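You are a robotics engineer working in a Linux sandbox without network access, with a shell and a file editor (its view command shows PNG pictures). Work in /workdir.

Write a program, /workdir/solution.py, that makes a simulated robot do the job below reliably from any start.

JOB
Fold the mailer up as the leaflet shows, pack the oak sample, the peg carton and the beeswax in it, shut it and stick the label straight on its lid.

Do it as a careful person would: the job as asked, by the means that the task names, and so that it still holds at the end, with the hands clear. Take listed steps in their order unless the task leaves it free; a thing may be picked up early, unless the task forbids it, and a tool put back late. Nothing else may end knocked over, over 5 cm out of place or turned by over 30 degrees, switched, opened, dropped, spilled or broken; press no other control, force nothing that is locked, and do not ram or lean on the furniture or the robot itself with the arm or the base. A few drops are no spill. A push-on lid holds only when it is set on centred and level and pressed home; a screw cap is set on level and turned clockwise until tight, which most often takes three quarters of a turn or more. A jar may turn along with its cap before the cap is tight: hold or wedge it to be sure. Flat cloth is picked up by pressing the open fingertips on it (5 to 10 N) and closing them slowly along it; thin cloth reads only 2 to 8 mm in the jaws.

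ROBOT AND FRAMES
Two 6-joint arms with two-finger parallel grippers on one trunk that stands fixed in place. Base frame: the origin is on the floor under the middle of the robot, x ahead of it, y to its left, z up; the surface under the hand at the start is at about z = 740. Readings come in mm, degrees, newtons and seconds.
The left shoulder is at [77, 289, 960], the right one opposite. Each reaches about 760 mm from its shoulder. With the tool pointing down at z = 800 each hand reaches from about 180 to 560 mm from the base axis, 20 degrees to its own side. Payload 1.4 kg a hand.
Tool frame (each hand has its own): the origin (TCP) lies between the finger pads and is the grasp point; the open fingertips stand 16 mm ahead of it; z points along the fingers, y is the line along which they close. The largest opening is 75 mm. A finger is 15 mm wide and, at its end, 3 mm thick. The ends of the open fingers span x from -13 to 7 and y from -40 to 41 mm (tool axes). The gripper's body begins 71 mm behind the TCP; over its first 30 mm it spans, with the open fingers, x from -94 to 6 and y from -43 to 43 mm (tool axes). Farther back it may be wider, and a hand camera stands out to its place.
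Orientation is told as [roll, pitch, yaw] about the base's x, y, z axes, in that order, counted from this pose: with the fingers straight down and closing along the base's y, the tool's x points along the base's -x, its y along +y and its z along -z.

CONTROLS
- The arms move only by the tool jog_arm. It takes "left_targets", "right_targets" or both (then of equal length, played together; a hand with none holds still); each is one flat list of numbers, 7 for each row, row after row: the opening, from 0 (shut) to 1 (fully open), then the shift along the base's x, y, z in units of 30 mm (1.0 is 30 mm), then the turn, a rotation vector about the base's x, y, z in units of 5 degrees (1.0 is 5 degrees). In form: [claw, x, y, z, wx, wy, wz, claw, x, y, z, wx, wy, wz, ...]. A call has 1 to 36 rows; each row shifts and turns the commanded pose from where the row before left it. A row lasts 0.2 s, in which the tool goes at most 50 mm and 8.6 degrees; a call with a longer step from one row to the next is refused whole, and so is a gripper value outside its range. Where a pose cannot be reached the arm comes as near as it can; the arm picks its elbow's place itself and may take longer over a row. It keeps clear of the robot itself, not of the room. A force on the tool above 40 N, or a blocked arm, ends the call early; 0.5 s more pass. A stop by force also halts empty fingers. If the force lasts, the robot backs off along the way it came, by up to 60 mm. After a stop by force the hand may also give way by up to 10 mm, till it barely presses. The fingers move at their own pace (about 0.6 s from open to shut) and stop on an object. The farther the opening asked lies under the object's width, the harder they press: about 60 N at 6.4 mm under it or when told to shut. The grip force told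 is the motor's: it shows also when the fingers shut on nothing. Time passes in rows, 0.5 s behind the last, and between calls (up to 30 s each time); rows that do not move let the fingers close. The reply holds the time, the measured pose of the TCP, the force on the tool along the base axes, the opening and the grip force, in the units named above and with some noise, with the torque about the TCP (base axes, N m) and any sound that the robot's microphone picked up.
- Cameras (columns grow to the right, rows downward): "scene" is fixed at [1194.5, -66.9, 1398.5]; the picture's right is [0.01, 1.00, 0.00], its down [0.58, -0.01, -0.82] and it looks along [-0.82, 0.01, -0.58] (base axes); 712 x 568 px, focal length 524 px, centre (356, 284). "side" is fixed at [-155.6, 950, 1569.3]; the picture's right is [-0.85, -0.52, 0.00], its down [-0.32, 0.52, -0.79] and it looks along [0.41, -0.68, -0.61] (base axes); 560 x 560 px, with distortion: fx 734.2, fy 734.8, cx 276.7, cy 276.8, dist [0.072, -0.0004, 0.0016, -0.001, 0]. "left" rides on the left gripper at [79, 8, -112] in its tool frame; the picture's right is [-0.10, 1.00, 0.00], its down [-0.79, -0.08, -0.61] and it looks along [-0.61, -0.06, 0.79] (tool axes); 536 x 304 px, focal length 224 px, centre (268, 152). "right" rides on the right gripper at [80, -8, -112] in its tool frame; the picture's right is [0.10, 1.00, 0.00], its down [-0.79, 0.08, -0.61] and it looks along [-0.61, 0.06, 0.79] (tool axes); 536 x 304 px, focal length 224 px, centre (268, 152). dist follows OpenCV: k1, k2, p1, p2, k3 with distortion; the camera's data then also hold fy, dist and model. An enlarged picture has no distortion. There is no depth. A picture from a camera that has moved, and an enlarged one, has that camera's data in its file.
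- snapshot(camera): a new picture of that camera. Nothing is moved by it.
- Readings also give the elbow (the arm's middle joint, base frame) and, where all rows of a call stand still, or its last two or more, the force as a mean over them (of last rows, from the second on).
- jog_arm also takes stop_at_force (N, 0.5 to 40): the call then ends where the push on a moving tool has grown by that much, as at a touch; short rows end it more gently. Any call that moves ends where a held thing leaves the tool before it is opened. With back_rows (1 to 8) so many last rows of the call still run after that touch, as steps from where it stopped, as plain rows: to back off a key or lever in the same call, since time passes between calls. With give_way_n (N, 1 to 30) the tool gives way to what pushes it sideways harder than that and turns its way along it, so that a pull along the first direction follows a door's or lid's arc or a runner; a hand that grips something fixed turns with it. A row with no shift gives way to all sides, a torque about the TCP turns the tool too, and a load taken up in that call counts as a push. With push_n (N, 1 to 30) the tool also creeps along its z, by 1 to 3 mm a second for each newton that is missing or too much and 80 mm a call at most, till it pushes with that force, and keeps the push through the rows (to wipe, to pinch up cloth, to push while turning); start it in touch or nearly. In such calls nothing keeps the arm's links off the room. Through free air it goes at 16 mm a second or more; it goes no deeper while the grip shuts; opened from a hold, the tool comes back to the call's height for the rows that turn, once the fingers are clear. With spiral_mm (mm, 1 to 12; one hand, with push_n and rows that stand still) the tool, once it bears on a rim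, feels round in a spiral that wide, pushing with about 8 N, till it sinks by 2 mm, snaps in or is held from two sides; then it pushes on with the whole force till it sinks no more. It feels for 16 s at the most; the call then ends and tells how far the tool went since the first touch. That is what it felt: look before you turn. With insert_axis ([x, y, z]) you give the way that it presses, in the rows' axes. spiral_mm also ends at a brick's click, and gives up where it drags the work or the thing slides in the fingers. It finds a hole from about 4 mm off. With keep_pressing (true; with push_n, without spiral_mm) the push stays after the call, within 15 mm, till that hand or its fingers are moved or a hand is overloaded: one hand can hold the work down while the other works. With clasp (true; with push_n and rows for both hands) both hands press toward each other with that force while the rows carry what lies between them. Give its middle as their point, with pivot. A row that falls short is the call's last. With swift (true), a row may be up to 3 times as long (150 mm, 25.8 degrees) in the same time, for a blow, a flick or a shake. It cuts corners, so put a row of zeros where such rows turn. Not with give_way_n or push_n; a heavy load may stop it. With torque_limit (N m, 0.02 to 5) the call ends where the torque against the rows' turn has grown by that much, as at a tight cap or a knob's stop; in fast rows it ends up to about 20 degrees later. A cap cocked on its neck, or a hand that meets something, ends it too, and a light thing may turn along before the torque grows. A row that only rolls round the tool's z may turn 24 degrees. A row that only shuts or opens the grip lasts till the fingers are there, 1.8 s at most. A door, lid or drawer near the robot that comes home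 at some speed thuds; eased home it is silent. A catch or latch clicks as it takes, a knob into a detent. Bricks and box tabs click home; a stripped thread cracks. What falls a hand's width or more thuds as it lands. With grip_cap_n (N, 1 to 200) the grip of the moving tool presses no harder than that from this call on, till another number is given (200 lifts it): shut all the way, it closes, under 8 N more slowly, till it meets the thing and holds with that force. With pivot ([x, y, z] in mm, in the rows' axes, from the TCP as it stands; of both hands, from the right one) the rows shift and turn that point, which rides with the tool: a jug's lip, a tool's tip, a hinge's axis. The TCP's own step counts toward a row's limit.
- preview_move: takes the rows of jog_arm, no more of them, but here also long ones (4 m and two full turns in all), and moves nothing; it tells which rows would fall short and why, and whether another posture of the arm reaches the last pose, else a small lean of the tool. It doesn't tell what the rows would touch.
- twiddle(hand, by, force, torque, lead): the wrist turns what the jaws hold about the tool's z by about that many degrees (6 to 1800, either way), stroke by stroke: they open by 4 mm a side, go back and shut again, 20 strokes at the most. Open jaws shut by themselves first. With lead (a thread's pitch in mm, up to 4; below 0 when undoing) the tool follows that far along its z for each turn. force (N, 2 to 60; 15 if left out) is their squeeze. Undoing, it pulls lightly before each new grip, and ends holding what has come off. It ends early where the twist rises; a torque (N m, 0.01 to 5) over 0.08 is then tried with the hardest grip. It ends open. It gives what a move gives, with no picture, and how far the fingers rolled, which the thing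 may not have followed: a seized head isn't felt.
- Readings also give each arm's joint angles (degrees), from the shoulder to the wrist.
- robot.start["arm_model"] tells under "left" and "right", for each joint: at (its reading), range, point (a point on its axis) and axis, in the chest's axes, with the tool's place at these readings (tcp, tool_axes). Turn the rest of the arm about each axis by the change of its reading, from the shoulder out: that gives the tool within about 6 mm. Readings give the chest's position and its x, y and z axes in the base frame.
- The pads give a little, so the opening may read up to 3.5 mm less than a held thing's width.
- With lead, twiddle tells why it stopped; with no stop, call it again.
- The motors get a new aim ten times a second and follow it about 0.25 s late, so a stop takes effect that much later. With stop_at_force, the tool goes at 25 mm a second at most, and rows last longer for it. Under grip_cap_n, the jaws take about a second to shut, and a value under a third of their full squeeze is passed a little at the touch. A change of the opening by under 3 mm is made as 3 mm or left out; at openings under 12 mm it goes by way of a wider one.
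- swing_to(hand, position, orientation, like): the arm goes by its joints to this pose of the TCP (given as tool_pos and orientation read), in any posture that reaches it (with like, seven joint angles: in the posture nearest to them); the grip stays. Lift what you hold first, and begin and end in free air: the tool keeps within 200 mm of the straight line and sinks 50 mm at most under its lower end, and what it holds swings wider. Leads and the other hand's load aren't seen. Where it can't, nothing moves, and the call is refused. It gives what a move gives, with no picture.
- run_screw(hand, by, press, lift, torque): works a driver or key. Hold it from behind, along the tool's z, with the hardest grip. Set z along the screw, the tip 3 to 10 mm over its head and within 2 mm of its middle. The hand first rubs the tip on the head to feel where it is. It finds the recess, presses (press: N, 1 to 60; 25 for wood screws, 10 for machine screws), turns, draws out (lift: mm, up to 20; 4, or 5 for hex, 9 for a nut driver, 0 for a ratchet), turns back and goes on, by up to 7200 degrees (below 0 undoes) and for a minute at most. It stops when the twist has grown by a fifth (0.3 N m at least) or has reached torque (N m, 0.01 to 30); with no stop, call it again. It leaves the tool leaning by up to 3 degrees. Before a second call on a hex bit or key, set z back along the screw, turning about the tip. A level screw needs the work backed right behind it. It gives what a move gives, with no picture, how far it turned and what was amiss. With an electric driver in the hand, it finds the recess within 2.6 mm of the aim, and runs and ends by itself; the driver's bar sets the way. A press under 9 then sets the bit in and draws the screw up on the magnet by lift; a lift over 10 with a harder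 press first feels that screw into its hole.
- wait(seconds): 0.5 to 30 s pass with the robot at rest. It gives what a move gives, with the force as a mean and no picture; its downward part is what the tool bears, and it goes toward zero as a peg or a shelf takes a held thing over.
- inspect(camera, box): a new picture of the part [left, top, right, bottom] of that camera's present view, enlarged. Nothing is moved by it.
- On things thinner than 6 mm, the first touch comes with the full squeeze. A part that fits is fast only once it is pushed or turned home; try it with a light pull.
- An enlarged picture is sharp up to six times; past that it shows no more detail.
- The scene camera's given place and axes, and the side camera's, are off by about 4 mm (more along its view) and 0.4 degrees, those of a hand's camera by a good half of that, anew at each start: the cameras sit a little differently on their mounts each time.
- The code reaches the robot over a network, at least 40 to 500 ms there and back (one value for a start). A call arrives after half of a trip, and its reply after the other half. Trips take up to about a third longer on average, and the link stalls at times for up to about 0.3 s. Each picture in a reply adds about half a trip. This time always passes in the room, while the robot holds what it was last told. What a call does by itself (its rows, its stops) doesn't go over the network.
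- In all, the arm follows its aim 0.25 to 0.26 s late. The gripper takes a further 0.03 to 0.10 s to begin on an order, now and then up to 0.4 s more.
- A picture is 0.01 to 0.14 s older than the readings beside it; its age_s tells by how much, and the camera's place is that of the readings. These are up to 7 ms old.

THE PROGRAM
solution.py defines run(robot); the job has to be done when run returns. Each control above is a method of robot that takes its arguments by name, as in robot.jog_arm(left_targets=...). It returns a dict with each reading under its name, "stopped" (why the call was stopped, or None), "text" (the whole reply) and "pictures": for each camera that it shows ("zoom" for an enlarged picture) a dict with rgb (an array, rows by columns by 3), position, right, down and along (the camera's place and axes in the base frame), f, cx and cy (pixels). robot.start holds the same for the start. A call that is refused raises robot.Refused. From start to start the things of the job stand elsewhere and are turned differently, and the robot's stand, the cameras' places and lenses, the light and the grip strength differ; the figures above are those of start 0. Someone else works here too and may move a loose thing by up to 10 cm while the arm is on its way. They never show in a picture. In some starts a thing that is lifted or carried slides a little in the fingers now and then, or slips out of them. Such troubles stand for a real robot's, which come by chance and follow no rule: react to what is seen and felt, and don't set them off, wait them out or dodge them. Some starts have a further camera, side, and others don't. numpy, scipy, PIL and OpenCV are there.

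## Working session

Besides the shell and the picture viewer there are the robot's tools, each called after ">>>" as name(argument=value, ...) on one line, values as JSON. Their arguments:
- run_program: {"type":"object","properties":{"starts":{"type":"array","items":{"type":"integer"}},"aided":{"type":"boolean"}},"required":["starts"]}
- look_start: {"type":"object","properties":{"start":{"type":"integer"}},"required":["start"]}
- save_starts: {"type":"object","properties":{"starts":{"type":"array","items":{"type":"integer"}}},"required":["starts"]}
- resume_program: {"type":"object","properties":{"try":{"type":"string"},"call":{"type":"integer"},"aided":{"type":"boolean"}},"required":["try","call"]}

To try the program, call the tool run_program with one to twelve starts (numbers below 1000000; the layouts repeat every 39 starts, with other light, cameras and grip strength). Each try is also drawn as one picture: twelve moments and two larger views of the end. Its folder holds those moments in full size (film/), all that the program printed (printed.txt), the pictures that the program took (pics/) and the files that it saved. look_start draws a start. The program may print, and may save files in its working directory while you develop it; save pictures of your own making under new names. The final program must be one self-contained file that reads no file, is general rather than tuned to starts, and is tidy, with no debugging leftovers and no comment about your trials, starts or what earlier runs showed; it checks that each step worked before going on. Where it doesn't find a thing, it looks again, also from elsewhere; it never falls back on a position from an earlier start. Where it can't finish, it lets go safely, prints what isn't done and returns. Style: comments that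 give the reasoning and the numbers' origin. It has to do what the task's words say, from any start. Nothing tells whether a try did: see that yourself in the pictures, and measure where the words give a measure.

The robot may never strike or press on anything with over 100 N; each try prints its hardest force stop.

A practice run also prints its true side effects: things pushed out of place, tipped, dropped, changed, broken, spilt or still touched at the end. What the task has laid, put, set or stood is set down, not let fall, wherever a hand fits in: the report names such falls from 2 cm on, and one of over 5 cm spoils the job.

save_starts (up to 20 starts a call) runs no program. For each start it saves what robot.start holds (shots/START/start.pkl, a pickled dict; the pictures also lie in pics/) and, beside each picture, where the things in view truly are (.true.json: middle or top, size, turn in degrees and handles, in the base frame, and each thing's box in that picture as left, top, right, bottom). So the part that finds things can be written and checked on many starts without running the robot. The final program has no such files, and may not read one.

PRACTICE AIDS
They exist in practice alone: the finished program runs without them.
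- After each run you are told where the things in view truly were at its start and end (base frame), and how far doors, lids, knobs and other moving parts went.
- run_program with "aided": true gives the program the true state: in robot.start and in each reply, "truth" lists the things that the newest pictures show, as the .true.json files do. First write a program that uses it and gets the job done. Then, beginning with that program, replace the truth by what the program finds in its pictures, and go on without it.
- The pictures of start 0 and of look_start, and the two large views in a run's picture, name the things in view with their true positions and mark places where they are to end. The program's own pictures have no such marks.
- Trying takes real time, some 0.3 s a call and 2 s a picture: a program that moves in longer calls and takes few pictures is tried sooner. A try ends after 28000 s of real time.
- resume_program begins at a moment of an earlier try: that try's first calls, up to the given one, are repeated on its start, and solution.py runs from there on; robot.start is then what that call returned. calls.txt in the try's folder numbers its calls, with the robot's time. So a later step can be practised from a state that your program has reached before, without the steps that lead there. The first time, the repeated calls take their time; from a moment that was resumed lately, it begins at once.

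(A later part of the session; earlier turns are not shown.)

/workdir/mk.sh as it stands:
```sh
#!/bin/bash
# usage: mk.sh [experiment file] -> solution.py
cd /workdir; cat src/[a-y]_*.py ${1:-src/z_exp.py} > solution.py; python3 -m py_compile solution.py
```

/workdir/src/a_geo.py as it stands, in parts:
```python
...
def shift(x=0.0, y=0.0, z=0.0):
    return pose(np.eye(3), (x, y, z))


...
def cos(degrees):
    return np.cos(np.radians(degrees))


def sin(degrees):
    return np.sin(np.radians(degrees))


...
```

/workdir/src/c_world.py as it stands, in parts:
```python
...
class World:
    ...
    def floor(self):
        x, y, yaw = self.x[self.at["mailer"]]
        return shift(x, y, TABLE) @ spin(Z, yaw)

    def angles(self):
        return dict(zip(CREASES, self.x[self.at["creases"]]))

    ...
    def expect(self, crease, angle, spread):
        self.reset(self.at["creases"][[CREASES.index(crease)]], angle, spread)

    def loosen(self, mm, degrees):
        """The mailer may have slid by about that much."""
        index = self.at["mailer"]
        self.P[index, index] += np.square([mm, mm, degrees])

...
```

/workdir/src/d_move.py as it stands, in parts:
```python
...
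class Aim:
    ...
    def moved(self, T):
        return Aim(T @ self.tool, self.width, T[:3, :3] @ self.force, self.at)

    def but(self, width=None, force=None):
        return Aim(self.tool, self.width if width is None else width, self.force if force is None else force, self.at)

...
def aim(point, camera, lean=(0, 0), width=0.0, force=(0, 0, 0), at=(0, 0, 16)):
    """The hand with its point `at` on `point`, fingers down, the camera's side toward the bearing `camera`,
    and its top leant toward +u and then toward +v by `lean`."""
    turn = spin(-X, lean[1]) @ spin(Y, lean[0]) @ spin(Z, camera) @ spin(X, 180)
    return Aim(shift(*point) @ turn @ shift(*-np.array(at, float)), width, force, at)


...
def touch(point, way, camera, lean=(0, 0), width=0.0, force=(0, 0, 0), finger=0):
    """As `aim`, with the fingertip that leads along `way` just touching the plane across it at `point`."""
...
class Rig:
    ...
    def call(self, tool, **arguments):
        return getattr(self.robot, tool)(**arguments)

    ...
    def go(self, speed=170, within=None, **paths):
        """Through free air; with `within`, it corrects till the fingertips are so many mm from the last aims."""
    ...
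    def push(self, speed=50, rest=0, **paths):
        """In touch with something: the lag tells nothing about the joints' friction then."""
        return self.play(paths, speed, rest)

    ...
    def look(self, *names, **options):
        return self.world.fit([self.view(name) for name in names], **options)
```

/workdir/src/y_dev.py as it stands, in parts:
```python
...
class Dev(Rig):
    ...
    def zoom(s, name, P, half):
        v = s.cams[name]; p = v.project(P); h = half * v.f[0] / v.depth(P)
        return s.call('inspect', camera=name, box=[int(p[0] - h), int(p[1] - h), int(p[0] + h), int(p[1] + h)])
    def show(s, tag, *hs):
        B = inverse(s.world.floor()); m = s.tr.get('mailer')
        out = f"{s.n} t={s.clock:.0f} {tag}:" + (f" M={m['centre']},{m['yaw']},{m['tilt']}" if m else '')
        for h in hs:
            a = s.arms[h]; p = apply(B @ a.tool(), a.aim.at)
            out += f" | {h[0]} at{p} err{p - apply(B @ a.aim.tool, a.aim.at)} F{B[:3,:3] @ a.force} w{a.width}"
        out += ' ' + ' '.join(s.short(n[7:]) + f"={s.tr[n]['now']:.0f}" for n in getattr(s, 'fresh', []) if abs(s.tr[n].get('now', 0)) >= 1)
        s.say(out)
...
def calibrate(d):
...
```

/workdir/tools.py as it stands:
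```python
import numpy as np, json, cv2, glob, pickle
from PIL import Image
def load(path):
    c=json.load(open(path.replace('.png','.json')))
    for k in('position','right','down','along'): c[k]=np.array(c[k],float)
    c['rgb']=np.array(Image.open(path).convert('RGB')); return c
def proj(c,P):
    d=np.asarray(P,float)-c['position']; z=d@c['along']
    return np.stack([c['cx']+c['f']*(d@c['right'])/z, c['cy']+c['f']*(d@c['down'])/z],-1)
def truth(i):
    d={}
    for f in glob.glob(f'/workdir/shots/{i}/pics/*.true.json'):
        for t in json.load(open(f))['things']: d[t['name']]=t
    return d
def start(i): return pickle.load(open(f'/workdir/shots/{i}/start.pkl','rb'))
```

```bash
cd /workdir; tail -n +9 runs/019_start19/log.txt | cut -c1-200; for k in 25 64; do tail -n +9 runs/019_start$k/log.txt | grep -v look | sed 's/err.*F/F/; s/,741.0\],//; s/t=[0-9]* //' | cut -c1-150; echo; done
```

```text
17 t=26 55: M=[359.0, 22.0, 741.0],-89.0,0 | r at[ 62.2 -80.4  48.3] err[-5.8 17.4  0. ] F[ 3.1 -2.  -2.4] w30.2 
18 t=28 released: M=[359.0, 22.0, 741.0],-89.0,0 | r at[  61.9 -121.9   50.6] err[-6.1  3.1  0.6] F[-5.   3.2 -1.4] w30.2 
   look 20 ('right', 'left') 124/219 mailer [359.6  22.2 -89.8] d [2.6 0.2 1.2] 
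22 t=33 60: M=[359.0, 22.0, 741.0],-89.0,0 | r at[ 72.3 -95.3  58.3] err[ 2.3 -2.  -2.5] F[-0.3 -0.8 -2.2] w0.0 
23 t=34 to 90: M=[359.0, 21.0, 741.0],-89.0,0 | r at[ 73.2 -68.6  54.7] err[ 3.2 -3.5 -2.8] F[ 2.7 -2.4  0.5] w0.0 
24 t=36 released: M=[359.0, 21.0, 741.0],-89.0,0 | r at[  70.1 -105.4   27.7] err[ 0.1 -3.3 -2.9] F[ 1.9 -0.1  1.6] w0.0 
25 t=39 to 110: M=[359.0, 21.0, 741.0],-89.0,0 | r at[ 71.2 -47.   52.6] err[ 1.2 -1.1 -3.7] F[ 3.7 -5.2  0.7] w0.0 
26 t=41 released: M=[359.0, 21.0, 741.0],-89.0,0 | r at[  72.  -102.8   27.4] err[ 2.  -0.7 -3.2] F[ 2.4 -0.7  3.5] w0.0 
27 t=44 to 130: M=[359.0, 21.0, 741.0],-89.0,0 | r at[ 71.  -32.4  44.5] err[ 1.  -4.6 -4. ] F[ 3.4 -4.7 -0.3] w0.0 
28 t=46 released: M=[359.0, 21.0, 741.0],-89.0,0 | r at[  69.9 -104.7   29.1] err[-0.1 -2.6 -1.5] F[-0.1  1.3  3.6] w0.0 
29 t=49 to 150: M=[359.0, 21.0, 741.0],-89.0,0 | r at[ 71.7 -15.8  31.6] err[ 1.7 -2.5 -2.8] F[ 4.4 -7.3  1.2] w0.0 
31 t=53 released: M=[359.0, 21.0, 741.0],-89.0,0 | r at[  73.5 -105.2   26.7] err[ 3.5 -3.1 -3.9] F[-1.   1.4  2.3] w0.0 
32 t=57 to 165: M=[359.0, 21.0, 741.0],-89.0,0 | r at[72.3 -9.8 18.1] err[ 2.3 -3.6 -2.6] F[ 2.5 -4.8  1.6] w0.0 
34 t=61 released: M=[359.0, 21.0, 741.0],-89.0,0 | r at[  71.5 -106.6   27.4] err[ 1.5 -4.5 -3.2] F[0.2 0.9 3.3] w0.0 
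35 t=72 waited: M=[359.0, 21.0, 741.0],-89.0,0 
20 -- f2 lean0 table: M=[405.0, -4.0, 741.0],-104.0,0 | r at[  67.3 -130.3    3. ] F[ 3.6 -1.4  6.3] w40.5 
21 edge: M=[405.0, -4.0, 741.0],-104.0,0 | r at[  65.8 -123.5    3.5] F[ 3.7 -3.8  2.5] w32.3 
22 lift: M=[405.0, -4.0, 741.0],-104.0,0 | r at[  62.6 -116.8   10.2] F[-4.4  0.8 -4. ] w32.3 
      angle -0.0
30 -- f2 lean8 table: M=[405.0, -4.0, 741.0],-104.0,0 | r at[  65.  -130.9    0.7] F[-1.1 -0.4  4.7] w40.1 
31 edge: M=[405.0, -4.0, 741.0],-104.0,0 | r at[  65.1 -125.9    1.1] F[ 5.4 -4.9  2.5] w32.6 
32 lift: M=[405.0, -4.0, 741.0],-104.0,0 | r at[  61.6 -118.6   13.5] F[-5.6 -0.  -3.3] w32.3 
      angle 0.6
38 -- f3 lean0 table: M=[405.0, -4.0, 741.0],-104.0,0 | r at[  69.4 -130.6    3.1] F[ 0.5 -0.5  5.5] w40.1 
39 edge: M=[405.0, -4.0, 741.0],-104.0,0 | r at[  62.5 -112.9    3.9] F[ 1.8 -1.8  0.8] w32.3 
40 lift: M=[405.0, -4.0, 741.0],-104.0,0 | r at[  59.  -108.6   11.9] F[-0.8 -0.2 -3.9] w32.3 
      angle -0.0
48 -- f3 lean8 table: M=[405.0, -4.0, 741.0],-104.0,0 | r at[  68.2 -130.9    0.9] F[ 3.4 -3.1  4.5] w40.1 
49 edge: M=[406.0, -4.0, 741.0],-104.0,0 | r at[  67.6 -124.2    1.6] F[ 2.  -3.2  1.8] w32.3 
50 lift: M=[406.0, -4.0, 741.0],-104.0,0 | r at[  67.8 -123.5    8.6] F[-2.  -0.8 -5. ] w32.3 fw=2
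      angle 2.4
56 -- f4 lean0 table: M=[406.0, -4.0, 741.0],-104.0,0 | r at[  66.9 -131.3    3.1] F[ 2.1 -2.8  4.3] w40.1 
57 edge: M=[406.0, -4.0, 741.0],-104.0,0 | r at[  63.  -111.3    3.9] F[ 1.9 -2.3  1.1] w32.3 
58 lift: M=[406.0, -4.0, 741.0],-104.0,0 | r at[  56.1 -104.1   12.9] F[-0.8 -0.6 -4.3] w32.0 
      angle -0.0
66 -- f4 lean8 table: M=[406.0, -4.0, 741.0],-104.0,0 | r at[  67.2 -130.9    0.9] F[ 2.3 -1.2  4.3] w40.1 
67 edge: M=[406.0, -4.0, 741.0],-104.0,0 | r at[  66.9 -125.     1.7] F[ 5.2 -6.6  0.9] w32.6 
68 lift: M=[406.0, -4.0, 741.0],-104.0,0 | r at[  66.5 -124.6    6.4] F[ 0.3 -4.5 -4.2] w32.6 fw=3
      angle 3.4
73 -- f5 lean0 table: M=[406.0, -4.0, 741.0],-104.0,0 | r at[  67.8 -129.9    3.3] F[ 5.3 -3.6  4.1] w39.4 
74 edge: M=[406.0, -4.0, 741.0],-104.0,0 | r at[ 53.7 -98.    4.7] F[-3.2  1.7 -1.7] w32.3 
75 lift: M=[406.0, -4.0, 741.0],-104.0,0 | r at[ 52.7 -96.1  12.1] F[-3.4  1.4 -4. ] w32.3 
      angle -0.0
80 -- f5 lean8 table: M=[406.0, -4.0, 741.0],-104.0,0 | r at[  69.  -132.3    0.9] F[ 2.6 -1.4  6.2] w40.5 
81 edge: M=[406.0, -4.0, 741.0],-104.0,0 | r at[  68.  -124.7    1.3] F[ 1.1 -5.5  2.1] w33.0 
82 lift: M=[406.0, -4.0, 741.0],-104.0,0 | r at[  67.9 -123.9    7. ] F[-4.9 -3.2 -5.1] w33.0 fw=4
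      angle 4.3
90 -- f6 lean0 table: M=[406.0, -4.0, 741.0],-104.0,0 | r at[  67.4 -131.1    3.4] F[-3.1  3.   5.4] w39.8 
91 edge: M=[408.0, -5.0, 741.0],-102.0,0 | r at[  63.7 -120.4    3.3] F[ 1.8 -7.1 -0.2] w32.3 
92 lift: M=[409.0, -5.0, 741.0],-102.0,0 | r at[ 53.5 -93.5  16.2] F[ 3.1 -1.2 -1. ] w32.0 
      angle -0.0
100 -- f6 lean8 table: M=[409.0, -5.0, 741.0],-102.0,0 | r at[  66.9 -132.     1.1] F[-1.4  0.   4.9] w39.8 
101 edge: M=[409.0, -5.0, 741.0],-102.0,0 | r at[  65.6 -123.6    1.8] F[ 1.1 -7.2 -0.8] w32.3 
102 lift: M=[410.0, -5.0, 741.0],-101.0,0 | r at[  59.3 -102.7   14.2] F[-0.5 -0.2 -4.2] w32.0 
      angle 0.7

20 -- f2 lean0 table: M=[405.0, -4.0, 741.0],-104.0,0 | r at[  67.7 -131.4    3.7] F[ 7.  -3.3  4.7] w40.0 
21 edge: M=[405.0, -4.0, 741.0],-104.0,0 | r at[  61.9 -116.3    4.6] F[ 3.3 -1.3  0.4] w32.2 
22 lift: M=[405.0, -4.0, 741.0],-104.0,0 | r at[  62.4 -115.7   10. ] F[-4.1  1.5 -5.1] w32.2 
      angle -0.0
27 -- f2 lean8 table: M=[405.0, -4.0, 741.0],-104.0,0 | r at[  66.  -129.6    1.9] F[-0.3 -0.3  1.9] w40.2 
28 edge: M=[405.0, -4.0, 741.0],-104.0,0 | r at[  66.8 -125.5    1.8] F[ 4.9 -4.1  2.4] w32.3 
29 lift: M=[405.0, -4.0, 741.0],-104.0,0 | r at[  66.5 -124.9    7.7] F[-4.5 -2.1 -5.7] w32.3 fw=4
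      angle 4.3
35 -- f3 lean0 table: M=[405.0, -4.0, 741.0],-104.0,0 | r at[  67.5 -129.7    3.8] F[ 1.5 -0.8  5.8] w40.3 
36 edge: M=[405.0, -4.0, 741.0],-104.0,0 | r at[  65.9 -120.4    4.1] F[ 0.1 -2.1 -0.4] w32.3 
37 lift: M=[405.0, -4.0, 741.0],-104.0,0 | r at[  61.2 -112.9   12.7] F[-1.  -0.7 -3.3] w32.3 
      angle -0.0
42 -- f3 lean8 table: M=[405.0, -4.0, 741.0],-104.0,0 | r at[  67.2 -131.2    1.3] F[ 2.8 -0.   5.3] w40.3 
43 edge: M=[405.0, -4.0, 741.0],-104.0,0 | r at[  67.5 -125.1    2. ] F[ 4.  -5.   2.2] w32.6 
44 lift: M=[405.0, -4.0, 741.0],-104.0,0 | r at[  66.6 -124.3    8.7] F[-4.  -0.9 -5. ] w32.6 fw=5
      angle 5.1
49 -- f4 lean0 table: M=[405.0, -4.0, 741.0],-104.0,0 | r at[  68.2 -131.3    3.9] F[ 2.5 -1.5  6.1] w40.2 
50 edge: M=[405.0, -4.0, 741.0],-104.0,0 | r at[ 51.7 -99.8   6.5] F[-4.4  2.6 -4.1] w32.2 
51 lift: M=[405.0, -4.0, 741.0],-104.0,0 | r at[  54.5 -100.    14.1] F[ 4.1 -1.3 -0.7] w32.2 
      angle -0.0
57 -- f4 lean8 table: M=[405.0, -4.0, 741.0],-104.0,0 | r at[  69.5 -131.5    1. ] F[ 0.9 -1.6  8.1] w40.0 
58 edge: M=[405.0, -4.0, 741.0],-104.0,0 | r at[  68.9 -124.7    1.9] F[ 5.5 -6.5  1.6] w32.5 
59 lift: M=[405.0, -4.0, 741.0],-104.0,0 | r at[  68.2 -123.8    9.4] F[-4.8 -3.  -5.5] w32.6 fw=6
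      angle 5.8
65 -- f5 lean0 table: M=[405.0, -4.0, 741.0],-104.0,0 | r at[  67.8 -131.1    4.2] F[ 2.9 -2.   6. ] w39.5 
66 edge: M=[405.0, -4.0, 741.0],-104.0,0 | r at[ 52.5 -98.6   5.4] F[ 3.1 -1.6 -0.9] w32.5 
67 lift: M=[405.0, -4.0, 741.0],-104.0,0 | r at[ 50.1 -95.2  16.4] F[-0.  -0.2 -3. ] w32.5 
      angle -0.0
75 -- f5 lean8 table: M=[405.0, -4.0, 741.0],-104.0,0 | r at[  67.5 -131.7    1.5] F[ 1.2 -1.6  5.3] w39.5 
76 edge: M=[405.0, -4.0, 741.0],-104.0,0 | r at[  66.2 -124.4    2.3] F[ 3.8 -6.2  1. ] w32.9 
77 lift: M=[405.0, -4.0, 741.0],-104.0,0 | r at[  65.5 -123.7    8.3] F[-3.1 -3.8 -3.7] w32.9 fw=5
      angle 4.9
84 -- f6 lean0 table: M=[405.0, -4.0, 741.0],-104.0,0 | r at[  67.7 -130.9    3.7] F[ 1.5 -2.3  7.8] w39.8 
85 edge: M=[405.0, -4.0, 741.0],-104.0,0 | r at[ 46.3 -90.5   5.6] F[ 0.8 -0.7 -2.6] w31.8 
86 lift: M=[405.0, -4.0, 741.0],-104.0,0 | r at[ 45.8 -89.1  15.9] F[-2.6  0.8 -3.1] w31.8 
      angle -0.0
92 -- f6 lean8 table: M=[405.0, -4.0, 741.0],-104.0,0 | r at[  69.8 -131.6    1.4] F[ 2.  -1.8  7.5] w39.8 
93 edge: M=[405.0, -4.0, 741.0],-104.0,0 | r at[  69.1 -123.9    2.2] F[ 6.4 -8.1  0.1] w32.3 
94 lift: M=[405.0, -4.0, 741.0],-104.0,0 | r at[  68.2 -123.6    8.9] F[-2.7 -2.9 -6.5] w32.3 fw=5
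      angle 4.9
```

```bash
cd /workdir
cat > src/z_exp.py <<'E'
def experiment(d):
    w = d.world; calibrate(d)
    N = int(os.environ.get('V') or os.getcwd().split('start')[-1]); V = N // 39
    def F(*aims): return [a.moved(w.floor()) for a in aims]
    def hold(h, p, cam, lean, f=20):
        a = touch((*p, 3), -Z, cam, lean)
        d.go(**{h: F(a.moved(shift(z=40)), a.moved(shift(z=6)))}); d.push(**{h: F(a, a.but(force=-f * Z))})
    def unhold(h):
        a = d.arms[h].aim; d.push(**{h: [a.but(force=0 * Z)]}); d.go(**{h: [a.but(force=0 * Z).moved(shift(z=40))]})
    def pad(v, z, f, width=36, lean=7): return aim((68, v, z), 0, (0, -lean), width, np.array(f) - X * f[1] * .2, at=(0, width / 2, 16.3))
    def arc(a, f): return pad(-59 - 67.5 * cos(a), .5 + 67.5 * sin(a), (0, f * cos(a) + 1.5 * sin(a), 1.5 * cos(a) - f * sin(a)))
    d.go(right=F(pad(-135, 40, 0 * Z).moved(shift(50))))
    hold('left', (-40, 35), 270, (-22, 0), 20)
    for k in range(4):
        d.go(right=F(pad(-131, 5, 0 * Z, 44)), within=1); w.loosen(1, .5); d.look('left', 'right')
        d.push(right=F(pad(-130.5, .5, (0, 0, -1), 44), pad(-130.5, .5, (0, 0, -1), 44), pad(-126.5, .5, (0, 4, -.7))), speed=30, rest=1); d.show('edge', 'right')
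        d.push(right=F(*[arc(a, f) for a, f in ((6, 4), (15, 4), (30, 4), (45, 3))]), speed=60); d.show('45', 'right')
        d.push(right=F(pad(-135, 45, 0 * Z))); d.show('released', 'right')
        if d.tr['mailer front wall']['now'] > 12: break
    w.expect('front', d.tr['mailer front wall']['now'], 3); w.loosen(2, 1); d.look('right', 'left')
    def behind(a, r=56, gap=0):
        n = np.array([0, sin(a), cos(a)])
        return touch(np.array([72, -59 - r * cos(a), 1.5 + r * sin(a)]) - (1.5 + gap) * n, n, 0, (20, -10 + max(a - 90, 0) * .2))
    def under(a, f=0, gap=0): return aim((72, -59 - (68.5 + gap) * cos(a), 1.5 + 68.5 * sin(a)), 0, (20, -10), 0, f * np.array([0, cos(a), -sin(a)]), at=(0, -4, 7))
    a0 = max(w.angles()['front'], 12)
    d.go(right=F(under(a0, 0, 10)))
    d.push(right=F(under(a0, 3), under(45, 2), under(60))); d.show('60', 'right')
    for top in (90, 110, 130, 150, 165):
        if top == 130: unhold('left'); hold('left', (-60, 30), 180, (-32, 0), 15)
        d.push(right=F(*[behind(a) for a in range(top % 20 + 60, top + 1, 20)]), speed=70); d.show(f'to {top}', 'right')
        if top > 140: d.zoom('scene', w.floor()[:3, 3], 200)
        d.push(right=F(*[behind(a) for a in range(top, 49, -20)], behind(50, 50, 8)), speed=70); d.show(f'released', 'right')
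    d.call('wait', seconds=10); d.show('waited')
E
./mk.sh; V=25 python3 fake.py 25
```

```text
start 25 cpu 1.4 60 t=89 waited: M=[405.0, -4.0
   42 ['right bar 8 w4'] < 43 t=45 60
   43 ['right bar 18 w4'] < 43 t=45 60
```

>>> run_program(starts=[25,64], aided=true)

```text
start 25: the program ran to its end; ended at 113 s after 67 calls; force stops 0; side effects: care box is still touched; picture: runs/020_start25/film.png
truly, at the start (base frame, mm): mailer middle [405.0, -4.0, 741.0], turned -104.0 degrees; oak sample middle [526.0, 335.0, 748.0], turned -73.0 degrees; mailer inside top [409.0, -5.0, 743.0], turned -104.0 degrees; peg carton middle [276.0, 287.0, 748.0], turned -89.0 degrees; beeswax middle [357.0, 331.0, 748.0], turned -154.0 degrees; label middle [263.0, -355.0, 815.0], turned -83.0 degrees; label feeder middle [296.0, -351.0, 777.0], turned -83.0 degrees; mailer left front ear middle [344.0, 131.0, 741.0], turned to -0.0 degrees (shut 90.0, open 0.0); mailer left inner wall middle [455.0, 193.0, 741.0], turned to 0.0 degrees (shut 90.0, open 0.0); mailer left wall top middle [446.0, 157.0, 741.0], turned to 0.0 degrees (shut 90.0, open 0.0); mailer left outer wall middle [436.0, 120.0, 741.0], turned to -0.0 degrees (shut 90.0, open 0.0); mailer right inner wall middle [355.0, -201.0, 741.0], turned to 0.0 degrees (shut 90.0, open 0.0); mailer right wall top middle [364.0, -165.0, 741.0], turned to 0.0 degrees (shut 90.0, open 0.0); mailer front wall middle [314.0, 19.0, 741.0], turned to 0.0 degrees (shut 90.0, open 0.0); mailer left back ear middle [523.0, 86.0, 741.0], turned to 0.0 degrees (shut 90.0, open 0.0); mailer right outer wall middle [373.0, -128.0, 741.0], turned to -0.0 degrees (shut 90.0, open 0.0)
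truly, at the end (base frame, mm): mailer middle [406.0, -4.0, 741.0], turned -104.0 degrees; oak sample middle [526.0, 335.0, 748.0], turned -73.0 degrees; mailer inside top [410.0, -5.0, 743.0], turned -104.0 degrees; peg carton middle [276.0, 287.0, 748.0], turned -89.0 degrees; beeswax middle [357.0, 331.0, 748.0], turned -154.0 degrees; label middle [263.0, -355.0, 815.0], turned -83.0 degrees; mailer right front ear middle [289.0, -96.0, 742.0], turned to 0.0 degrees (shut 90.0, open 0.0); mailer left outer wall middle [436.0, 120.0, 742.0], turned to 0.0 degrees (shut 90.0, open 0.0); mailer left back ear middle [523.0, 87.0, 742.0], turned to 0.0 degrees (shut 90.0, open 0.0); mailer front wall middle [315.0, 18.0, 742.0], turned to 0.0 degrees (shut 90.0, open 0.0); mailer back wall middle [497.0, -27.0, 741.0], turned to 0.0 degrees (shut 90.0, open 0.0); mailer left wall top middle [445.0, 157.0, 742.0], turned to -0.0 degrees (shut 90.0, open 0.0); mailer right outer wall middle [375.0, -129.0, 742.0], turned to 0.0 degrees (shut 90.0, open 0.0); mailer left front ear middle [344.0, 130.0, 742.0], turned to 0.0 degrees (shut 90.0, open 0.0); mailer left inner wall middle [454.0, 193.0, 742.0], turned to -0.0 degrees (shut 90.0, open 0.0); mailer right wall top middle [366.0, -166.0, 742.0], turned to -0.0 degrees (shut 90.0, open 0.0)
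truly, parts that move: mailer left front ear turns from 90 (shut) to 0 (open) degrees: -0 at the start, -0 to -0 on the way, 0 at the end; mailer left inner wall turns from 90 (shut) to 0 (open) degrees: 0 at the start, 0 to 0 on the way, -0 at the end; mailer left wall top turns from 90 (shut) to 0 (open) degrees: 0 at the start, 0 to 0 on the way, -0 at the end; mailer left outer wall turns from 90 (shut) to 0 (open) degrees: -0 at the start, -0 to -0 on the way, 0 at the end; mailer right inner wall turns from 90 (shut) to 0 (open) degrees: 0 at the start, 0 to 0 on the way, -0 at the end; mailer right wall top turns from 90 (shut) to 0 (open) degrees: 0 at the start, 0 to 0 on the way, -0 at the end; mailer front wall turns from 90 (shut) to 0 (open) degrees: 0 at the start, 0 to 0.4 on the way, 0 at the end; mailer left back ear turns from 90 (shut) to 0 (open) degrees: 0 at the start, 0 to 0 on the way, 0 at the end

start 64: the program ran to its end; ended at 101 s after 71 calls; force stops 0; side effects: care box is still touched; picture: runs/020_start64/film.png
truly, at the start (base frame, mm): mailer middle [405.0, -4.0, 741.0], turned -104.0 degrees; oak sample middle [526.0, 335.0, 748.0], turned -73.0 degrees; mailer inside top [409.0, -5.0, 743.0], turned -104.0 degrees; peg carton middle [276.0, 287.0, 748.0], turned -89.0 degrees; beeswax middle [357.0, 331.0, 748.0], turned -154.0 degrees; label middle [263.0, -355.0, 815.0], turned -83.0 degrees; label feeder middle [296.0, -351.0, 777.0], turned -83.0 degrees; mailer left front ear middle [344.0, 131.0, 741.0], turned to -0.0 degrees (shut 90.0, open 0.0); mailer left inner wall middle [455.0, 193.0, 741.0], turned to 0.0 degrees (shut 90.0, open 0.0); mailer left wall top middle [446.0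, 157.0, 741.0], turned to 0.0 degrees (shut 90.0, open 0.0); mailer left outer wall middle [436.0, 120.0, 741.0], turned to -0.0 degrees (shut 90.0, open 0.0); mailer right inner wall middle [355.0, -201.0, 741.0], turned to 0.0 degrees (shut 90.0, open 0.0); mailer front wall middle [314.0, 19.0, 741.0], turned to 0.0 degrees (shut 90.0, open 0.0); mailer right wall top middle [364.0, -165.0, 741.0], turned to 0.0 degrees (shut 90.0, open 0.0); mailer left back ear middle [523.0, 86.0, 741.0], turned to 0.0 degrees (shut 90.0, open 0.0); mailer right outer wall middle [373.0, -128.0, 741.0], turned to -0.0 degrees (shut 90.0, open 0.0)
truly, at the end (base frame, mm): mailer middle [406.0, -4.0, 741.0], turned -104.0 degrees; oak sample middle [526.0, 335.0, 748.0], turned -73.0 degrees; mailer inside top [410.0, -5.0, 743.0], turned -104.0 degrees; peg carton middle [276.0, 287.0, 748.0], turned -89.0 degrees; beeswax middle [357.0, 331.0, 748.0], turned -154.0 degrees; label middle [263.0, -355.0, 815.0], turned -83.0 degrees; mailer right front ear middle [289.0, -96.0, 742.0], turned to 0.0 degrees (shut 90.0, open 0.0); mailer left outer wall middle [436.0, 120.0, 742.0], turned to 0.0 degrees (shut 90.0, open 0.0); mailer left back ear middle [523.0, 87.0, 742.0], turned to 0.0 degrees (shut 90.0, open 0.0); mailer front wall middle [315.0, 17.0, 742.0], turned to 0.0 degrees (shut 90.0, open 0.0); mailer back wall middle [497.0, -26.0, 741.0], turned to 0.0 degrees (shut 90.0, open 0.0); mailer left wall top middle [445.0, 157.0, 742.0], turned to -0.0 degrees (shut 90.0, open 0.0); mailer right outer wall middle [376.0, -129.0, 742.0], turned to 0.0 degrees (shut 90.0, open 0.0); mailer left front ear middle [344.0, 130.0, 742.0], turned to -0.0 degrees (shut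 90.0, open 0.0); mailer left inner wall middle [454.0, 193.0, 742.0], turned to -0.0 degrees (shut 90.0, open 0.0); mailer right wall top middle [367.0, -166.0, 742.0], turned to -0.0 degrees (shut 90.0, open 0.0)
truly, parts that move: mailer left front ear turns from 90 (shut) to 0 (open) degrees: -0 at the start, -0 to -0 on the way, -0 at the end; mailer left inner wall turns from 90 (shut) to 0 (open) degrees: 0 at the start, 0 to 0 on the way, -0 at the end; mailer left wall top turns from 90 (shut) to 0 (open) degrees: 0 at the start, 0 to 0 on the way, -0 at the end; mailer left outer wall turns from 90 (shut) to 0 (open) degrees: -0 at the start, -0 to -0 on the way, 0 at the end; mailer right inner wall turns from 90 (shut) to 0 (open) degrees: 0 at the start, 0 to 0 on the way, -0 at the end; mailer front wall turns from 90 (shut) to 0 (open) degrees: 0 at the start, 0 to 0 on the way, 0 at the end; mailer right wall top turns from 90 (shut) to 0 (open) degrees: 0 at the start, 0 to 0 on the way, -0 at the end; mailer left back ear turns from 90 (shut) to 0 (open) degrees: 0 at the start, 0 to 0 on the way, 0 at the end
```

```bash
cd /workdir; for k in 25 64; do tail -n +9 runs/020_start$k/log.txt | sed 's/,741.0\],//; s/t=[0-9]* //' | cut -c1-170; echo; done
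```

```text
   look 19 ('left', 'right') 167/209 mailer [ 405.2   -3.4 -104. ] d [ 0.3  0.5 -0. ] 
20 edge: M=[405.0, -4.0, 741.0],-104.0,0 | r at[  64.7 -124.8    1.8] err[-3.3  1.7  1.3] F[ 3.3 -5.8  1. ] w36.4 
21 45: M=[405.0, -4.0, 741.0],-104.0,0 | r at[ 58.1 -89.5  47.2] err[-9.9 17.2 -1. ] F[-0.1 -0.9 -3.3] w36.0 
22 released: M=[405.0, -4.0, 741.0],-104.0,0 | r at[  63.6 -134.    42.1] err[-4.4  1.  -2.9] F[-4.9  2.8 -2.1] w36.0 
   look 25 ('left', 'right') 172/209 mailer [ 405.7   -3.5 -104. ] d [ 0.5 -0.1  0.1] 
26 edge: M=[405.0, -4.0, 741.0],-104.0,0 | r at[  69.7 -125.5    1.5] err[1.7 1.  1. ] F[ 5.1 -5.5  1.1] w36.4 
27 45: M=[405.0, -4.0, 741.0],-104.0,0 | r at[ 56.3 -90.3  49.7] err[-11.7  16.4   1.5] F[-5.1  1.8 -3.8] w36.0 
28 released: M=[405.0, -4.0, 741.0],-104.0,0 | r at[  63.2 -133.4   44.1] err[-4.8  1.6 -0.9] F[-4.1  2.7 -1.3] w36.0 
   look 34 ('left', 'right') 169/208 mailer [ 405.9   -3.7 -103.8] d [ 0.2 -0.1  0.2] 
35 edge: M=[405.0, -4.0, 741.0],-104.0,0 | r at[  64.8 -125.3    1.8] err[-3.2  1.2  1.3] F[ 4.6 -6.5  0.8] w36.4 
36 45: M=[405.0, -4.0, 741.0],-104.0,0 | r at[ 56.1 -90.   50. ] err[-11.9  16.7   1.8] F[-0.2 -0.6 -2.4] w36.0 
37 released: M=[405.0, -4.0, 741.0],-104.0,0 | r at[  63.  -132.4   44.7] err[-5.   2.6 -0.3] F[-3.   2.  -3.5] w36.0 
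   look 43 ('left', 'right') 181/210 mailer [ 406.1   -4.  -103.7] d [ 0.2 -0.3  0.1] 
44 edge: M=[405.0, -4.0, 741.0],-104.0,0 | r at[  66.5 -124.8    1.6] err[-1.5  1.7  1.1] F[ 3.3 -6.2  0.7] w36.4 
45 45: M=[406.0, -4.0, 741.0],-104.0,0 | r at[ 56.  -86.4  50. ] err[-12.   20.3   1.7] F[-0.4 -0.6 -1.9] w36.0 
46 released: M=[406.0, -4.0, 741.0],-104.0,0 | r at[  63.1 -132.5   44.8] err[-4.9  2.5 -0.2] F[-5.6  3.  -1.6] w36.0 
   look 48 ('right', 'left') 195/227 mailer [ 406.2   -4.8 -103.5] d [ 0.1 -0.8  0.2] 
50 60: M=[406.0, -4.0, 741.0],-104.0,0 | r at[ 68.5 -91.5  63. ] err[-3.5  1.8  2.2] F[-4.2 -0.3 -3.7] w0.0 
51 to 90: M=[406.0, -4.0, 741.0],-104.0,0 | r at[ 69.7 -63.9  59.3] err[-2.3  1.5  1.8] F[ 3.  -3.3 -0.1] w0.0 
52 released: M=[406.0, -4.0, 741.0],-104.0,0 | r at[  73.7 -102.7   30.1] err[ 1.7 -0.3 -0.2] F[-0.7  0.5  3.6] w0.0 
53 to 110: M=[406.0, -4.0, 741.0],-104.0,0 | r at[ 69.9 -45.1  58.5] err[-2.1  1.1  2. ] F[ 4.7 -4.2  1.3] w0.0 
54 released: M=[406.0, -4.0, 741.0],-104.0,0 | r at[  74.1 -102.4   28.5] err[ 2.1  0.  -1.8] F[0.5 0.2 2.9] w0.0 
59 to 130: M=[406.0, -4.0, 741.0],-104.0,0 | r at[ 69.9 -25.6  50.7] err[-2.1  2.4  2. ] F[ 3.  -3.5  1.3] w0.0 
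60 released: M=[406.0, -4.0, 741.0],-104.0,0 | r at[  73.3 -102.4   31.1] err[1.3 0.1 0.8] F[0.4 0.6 2.8] w0.0 
61 to 150: M=[406.0, -4.0, 741.0],-104.0,0 | r at[ 70.5 -11.   36.5] err[-1.5  2.6  1.7] F[ 3.3 -4.6  0.8] w0.0 
63 released: M=[406.0, -4.0, 741.0],-104.0,0 | r at[  74.2 -102.2   29.7] err[ 2.2  0.2 -0.7] F[0.8 0.9 3.9] w0.0 
64 to 165: M=[406.0, -4.0, 741.0],-104.0,0 | r at[71.  -4.4 23.4] err[-1.   1.9  2. ] F[ 4.  -5.1  1.4] w0.0 
66 released: M=[406.0, -4.0, 741.0],-104.0,0 | r at[  73.3 -102.4   30. ] err[ 1.3  0.  -0.4] F[ 4.3 -0.7  2.6] w0.0 
67 waited: M=[406.0, -4.0, 741.0],-104.0,0 

   look 21 ('left', 'right') 175/207 mailer [ 405.4   -3.3 -104. ] d [0.4 0.7 0. ] 
22 edge: M=[405.0, -4.0, 741.0],-104.0,0 | r at[  64.5 -125.1    1.8] err[-3.5  1.4  1.3] F[ 3.2 -4.9  1.7] w36.4 
23 45: M=[405.0, -4.0, 741.0],-104.0,0 | r at[ 58.9 -90.2  50.3] err[-9.1 16.5  2.1] F[-0.2 -0.7 -5.1] w36.0 
24 released: M=[405.0, -4.0, 741.0],-104.0,0 | r at[  63.2 -134.5   45.5] err[-4.8  0.5  0.5] F[-6.7  2.9 -2.3] w36.0 
   look 29 ('left', 'right') 179/206 mailer [ 405.8   -3.3 -103.8] d [ 0.4 -0.   0.2] 
30 edge: M=[405.0, -4.0, 741.0],-104.0,0 | r at[  67.3 -124.8    1.7] err[-0.7  1.7  1.2] F[ 3.4 -4.9  1.8] w36.4 
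31 45: M=[405.0, -4.0, 741.0],-104.0,0 | r at[ 57.3 -90.6  50. ] err[-10.7  16.2   1.8] F[ 1.  -0.4 -3.2] w36.0 
32 released: M=[405.0, -4.0, 741.0],-104.0,0 | r at[  63.9 -133.3   45.6] err[-4.1  1.7  0.6] F[-5.1  2.9 -0.7] w36.0 
   look 38 ('left', 'right') 181/206 mailer [ 406.    -3.5 -103.8] d [ 0.2 -0.1  0. ] 
39 edge: M=[405.0, -4.0, 741.0],-104.0,0 | r at[  67.  -125.     1.6] err[-1.   1.5  1.1] F[ 0.9 -5.8  3.3] w36.4 
40 45: M=[406.0, -4.0, 741.0],-104.0,0 | r at[ 57.8 -88.7  50. ] err[-10.2  18.    1.7] F[ 0.1 -1.5 -2.9] w36.0 
41 released: M=[406.0, -4.0, 741.0],-104.0,0 | r at[  61.  -133.1   47.7] err[-7.   1.9  2.7] F[-3.8  3.2 -1.1] w36.0 
   look 47 ('left', 'right') 186/206 mailer [ 406.3   -3.7 -103.5] d [ 0.3 -0.2  0.2] 
48 edge: M=[406.0, -4.0, 741.0],-104.0,0 | r at[  67.9 -124.9    1.4] err[-0.1  1.6  0.9] F[ 4.8 -6.3  2.5] w36.4 
49 45: M=[406.0, -4.0, 741.0],-104.0,0 | r at[ 56.9 -89.   49.9] err[-11.1  17.7   1.7] F[ 0.6 -1.1 -2.6] w36.0 
50 released: M=[406.0, -4.0, 741.0],-104.0,0 | r at[  63.9 -132.6   45.8] err[-4.1  2.4  0.8] F[ 0.9  0.1 -1.2] w36.0 
   look 52 ('right', 'left') 199/229 mailer [ 406.7   -4.3 -103.3] d [ 0.3 -0.6  0.3] 
54 60: M=[406.0, -4.0, 741.0],-104.0,0 | r at[ 70.7 -91.6  62.3] err[-1.3  1.6  1.5] F[-2.2 -1.2 -3.6] w0.0 
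55 to 90: M=[406.0, -4.0, 741.0],-104.0,0 | r at[ 72.5 -63.2  55.6] err[ 0.5  2.2 -1.9] F[ 4.1 -2.9 -0.3] w0.0 
56 released: M=[406.0, -4.0, 741.0],-104.0,0 | r at[  73.1 -103.6   28.2] err[ 1.1 -1.2 -2.2] F[ 0.3 -0.   3. ] w0.0 
57 to 110: M=[406.0, -4.0, 741.0],-104.0,0 | r at[ 71.4 -45.   55.3] err[-0.6  1.2 -1.1] F[ 3.7 -5.7  0.8] w0.0 
58 released: M=[406.0, -4.0, 741.0],-104.0,0 | r at[  74.6 -102.9   27.7] err[ 2.6 -0.5 -2.6] F[2.8 0.  3.9] w0.0 
63 to 130: M=[406.0, -4.0, 741.0],-104.0,0 | r at[ 71.7 -26.8  46.3] err[-0.3  1.3 -2.4] F[ 1.8 -4.7  0.3] w0.0 
64 released: M=[406.0, -4.0, 741.0],-104.0,0 | r at[  73.6 -103.9   28.2] err[ 1.6 -1.5 -2.1] F[-0.1  1.   3.1] w0.0 
65 to 150: M=[406.0, -4.0, 741.0],-104.0,0 | r at[ 73.  -12.8  34. ] err[ 1.   0.7 -0.8] F[ 1.7 -3.2  2.1] w0.0 
67 released: M=[406.0, -4.0, 741.0],-104.0,0 | r at[  73.5 -103.9   29.1] err[ 1.5 -1.5 -1.2] F[-0.   0.9  2.7] w0.0 
68 to 165: M=[406.0, -4.0, 741.0],-104.0,0 | r at[72.1 -5.6 20. ] err[ 0.1  0.7 -1.4] F[ 3.5 -5.3  1.1] w0.0 
70 released: M=[406.0, -4.0, 741.0],-104.0,0 | r at[  74.  -102.9   28.4] err[ 2.  -0.4 -1.9] F[ 0.6 -0.1  2.2] w0.0 
71 waited: M=[406.0, -4.0, 741.0],-104.0,0 
```

```bash
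cd /workdir
cat > src/z_exp.py <<'E'
def experiment(d):
    w = d.world; calibrate(d)
    N = int(os.environ.get('V') or os.getcwd().split('start')[-1]); V = N // 39
    def F(*aims): return [a.moved(w.floor()) for a in aims]
    def hold(h, p, cam, lean, f=20):
        a = touch((*p, 3), -Z, cam, lean)
        d.go(**{h: F(a.moved(shift(z=40)), a.moved(shift(z=6)))}); d.push(**{h: F(a, a.but(force=-f * Z))})
    def unhold(h):
        a = d.arms[h].aim; d.push(**{h: [a.but(force=0 * Z)]}); d.go(**{h: [a.but(force=0 * Z).moved(shift(z=40))]})
    if N % 39 == 19:
        def behind(a, r=56, gap=0):
            n = np.array([0, sin(a), cos(a)])
            return touch(np.array([70, -59 - r * cos(a), 1.5 + r * sin(a)]) - (1.5 + gap) * n, n, 0, (15, -3 + max(a - 90, 0) * .1))
        def under(a, f=0, gap=0): return aim((70, -59 - (68.5 + gap) * cos(a), 1.5 + 68.5 * sin(a)), 0, (0, -6), 0, f * np.array([-.25, cos(a), -sin(a)]) + min(f, 2) * np.array([0, sin(a), cos(a)]), at=(0, -4, 5))
        d.go(right=F(under(0, 0, 8).moved(shift(50, 0, 50))))
        hold('left', (-30, 35), 270, (-22, 0), 22)
        d.go(right=F(under(0, 0, 8).moved(shift(z=30)), under(0, 0, 6)))
        d.push(right=F(under(0, 7), under(15, 7), under(30, 6), under(45, 4), under(60, 1))); d.show('60', 'right')
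        for top in (90, 110, 130, 150, 165):
            if top == 130: unhold('left'); hold('left', (-60, 30), 180, (-32, 0), 15)
            d.push(right=F(*[behind(a) for a in range(top % 20 + 60, top + 1, 20)]), speed=70); d.show(f'to {top}', 'right')
            if top > 140: d.zoom('scene', w.floor()[:3, 3], 200)
            d.push(right=F(*[behind(a) for a in range(top, 49, -20)], behind(50, 50, 8)), speed=70); d.show(f'released', 'right')
    else:
        def pad(u, z, f, width=32, lean=8): return aim((u, -88, z), -90, (lean, 0), width, f, at=(0, -width / 2, 16.3))
        def arc(a, f): return pad(90 + 53 * cos(a), .5 + 53 * sin(a), (-f * cos(a) - .8 * sin(a), 0, .8 * cos(a) - f * sin(a)))
        d.go(right=F(pad(150, 40, 0 * Z)))
        hold('left', (-30, -88), 270, (-22, 0), 15)
        for k in range(4):
            d.go(right=F(pad(147.5, 5, 0 * Z, 40)), within=1); w.loosen(1, .5); d.look('left', 'right')
            d.push(right=F(pad(147, .5, (0, 0, -1), 40), pad(147, .5, (0, 0, -1), 40), pad(143, .5, (-3.5, 0, -.7))), speed=30, rest=1); d.show('edge', 'right')
            d.push(right=F(*[arc(a, f) for a, f in ((8, 3.5), (15, 3.5), (30, 3), (45, 2))]), speed=50); d.show('45', 'right')
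            d.push(right=F(pad(150, 40, 0 * Z))); d.show('released', 'right')
            if d.tr['mailer right front ear']['now'] > 12: break
        def behind(a, r=44, gap=0):
            n = np.array([-sin(a), 0, cos(a)])
            return touch(np.array([90 + r * cos(a), -88, 1.5 + r * sin(a)]) - (1.5 + gap) * n, n, -90, (30, 0))
        def under(a, f=0, gap=0): return aim((90 + (54 + gap) * cos(a), -88, 1.5 + 54 * sin(a)), -90, (30, 0), 0, f * np.array([-cos(a), 0, -sin(a)]), at=(0, 4, 7))
        d.go(right=F(under(22, 0, 10)))
        d.push(right=F(under(22, 2), under(45, 1), under(60))); d.show('60', 'right')
        for top in (70, 90, 110, 130, 150, 170):
            d.push(right=F(*[behind(a) for a in range(top % 20 + 60, top + 1, 20)]), speed=70); d.show(f'to {top}', 'right')
            if top > 140: d.zoom('scene', w.floor()[:3, 3], 200)
            d.push(right=F(*[behind(a) for a in range(top, 49, -20)], behind(40, 50, 8)), speed=70); d.show(f'released', 'right')
    d.call('wait', seconds=10); d.show('waited')
E
./mk.sh; V=25 python3 fake.py 25; V=19 python3 fake.py 19
```

```text
Traceback (most recent call last):
  File "solution.py", line 742, in run
    try: experiment(d)
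         ~~~~~~~~~~^^^
  File "solution.py", line 786, in experiment
    if d.tr['mailer right front ear']['now'] > 12: break
       ~~~~^^^^^^^^^^^^^^^^^^^^^^^^^^
KeyError: 'mailer right front ear'

start 25 cpu 0.7 21 t=23 released: M=[405.0, -4
start 19 cpu 1.2 34 t=65 waited: M=[357.0, 22.0
   13 ['right bar 4 finger'] < 17 t=20 60
   16 ['right bar 1 palm'] < 17 t=20 60
   17 ['right bar 12 w4'] < 17 t=20 60
```

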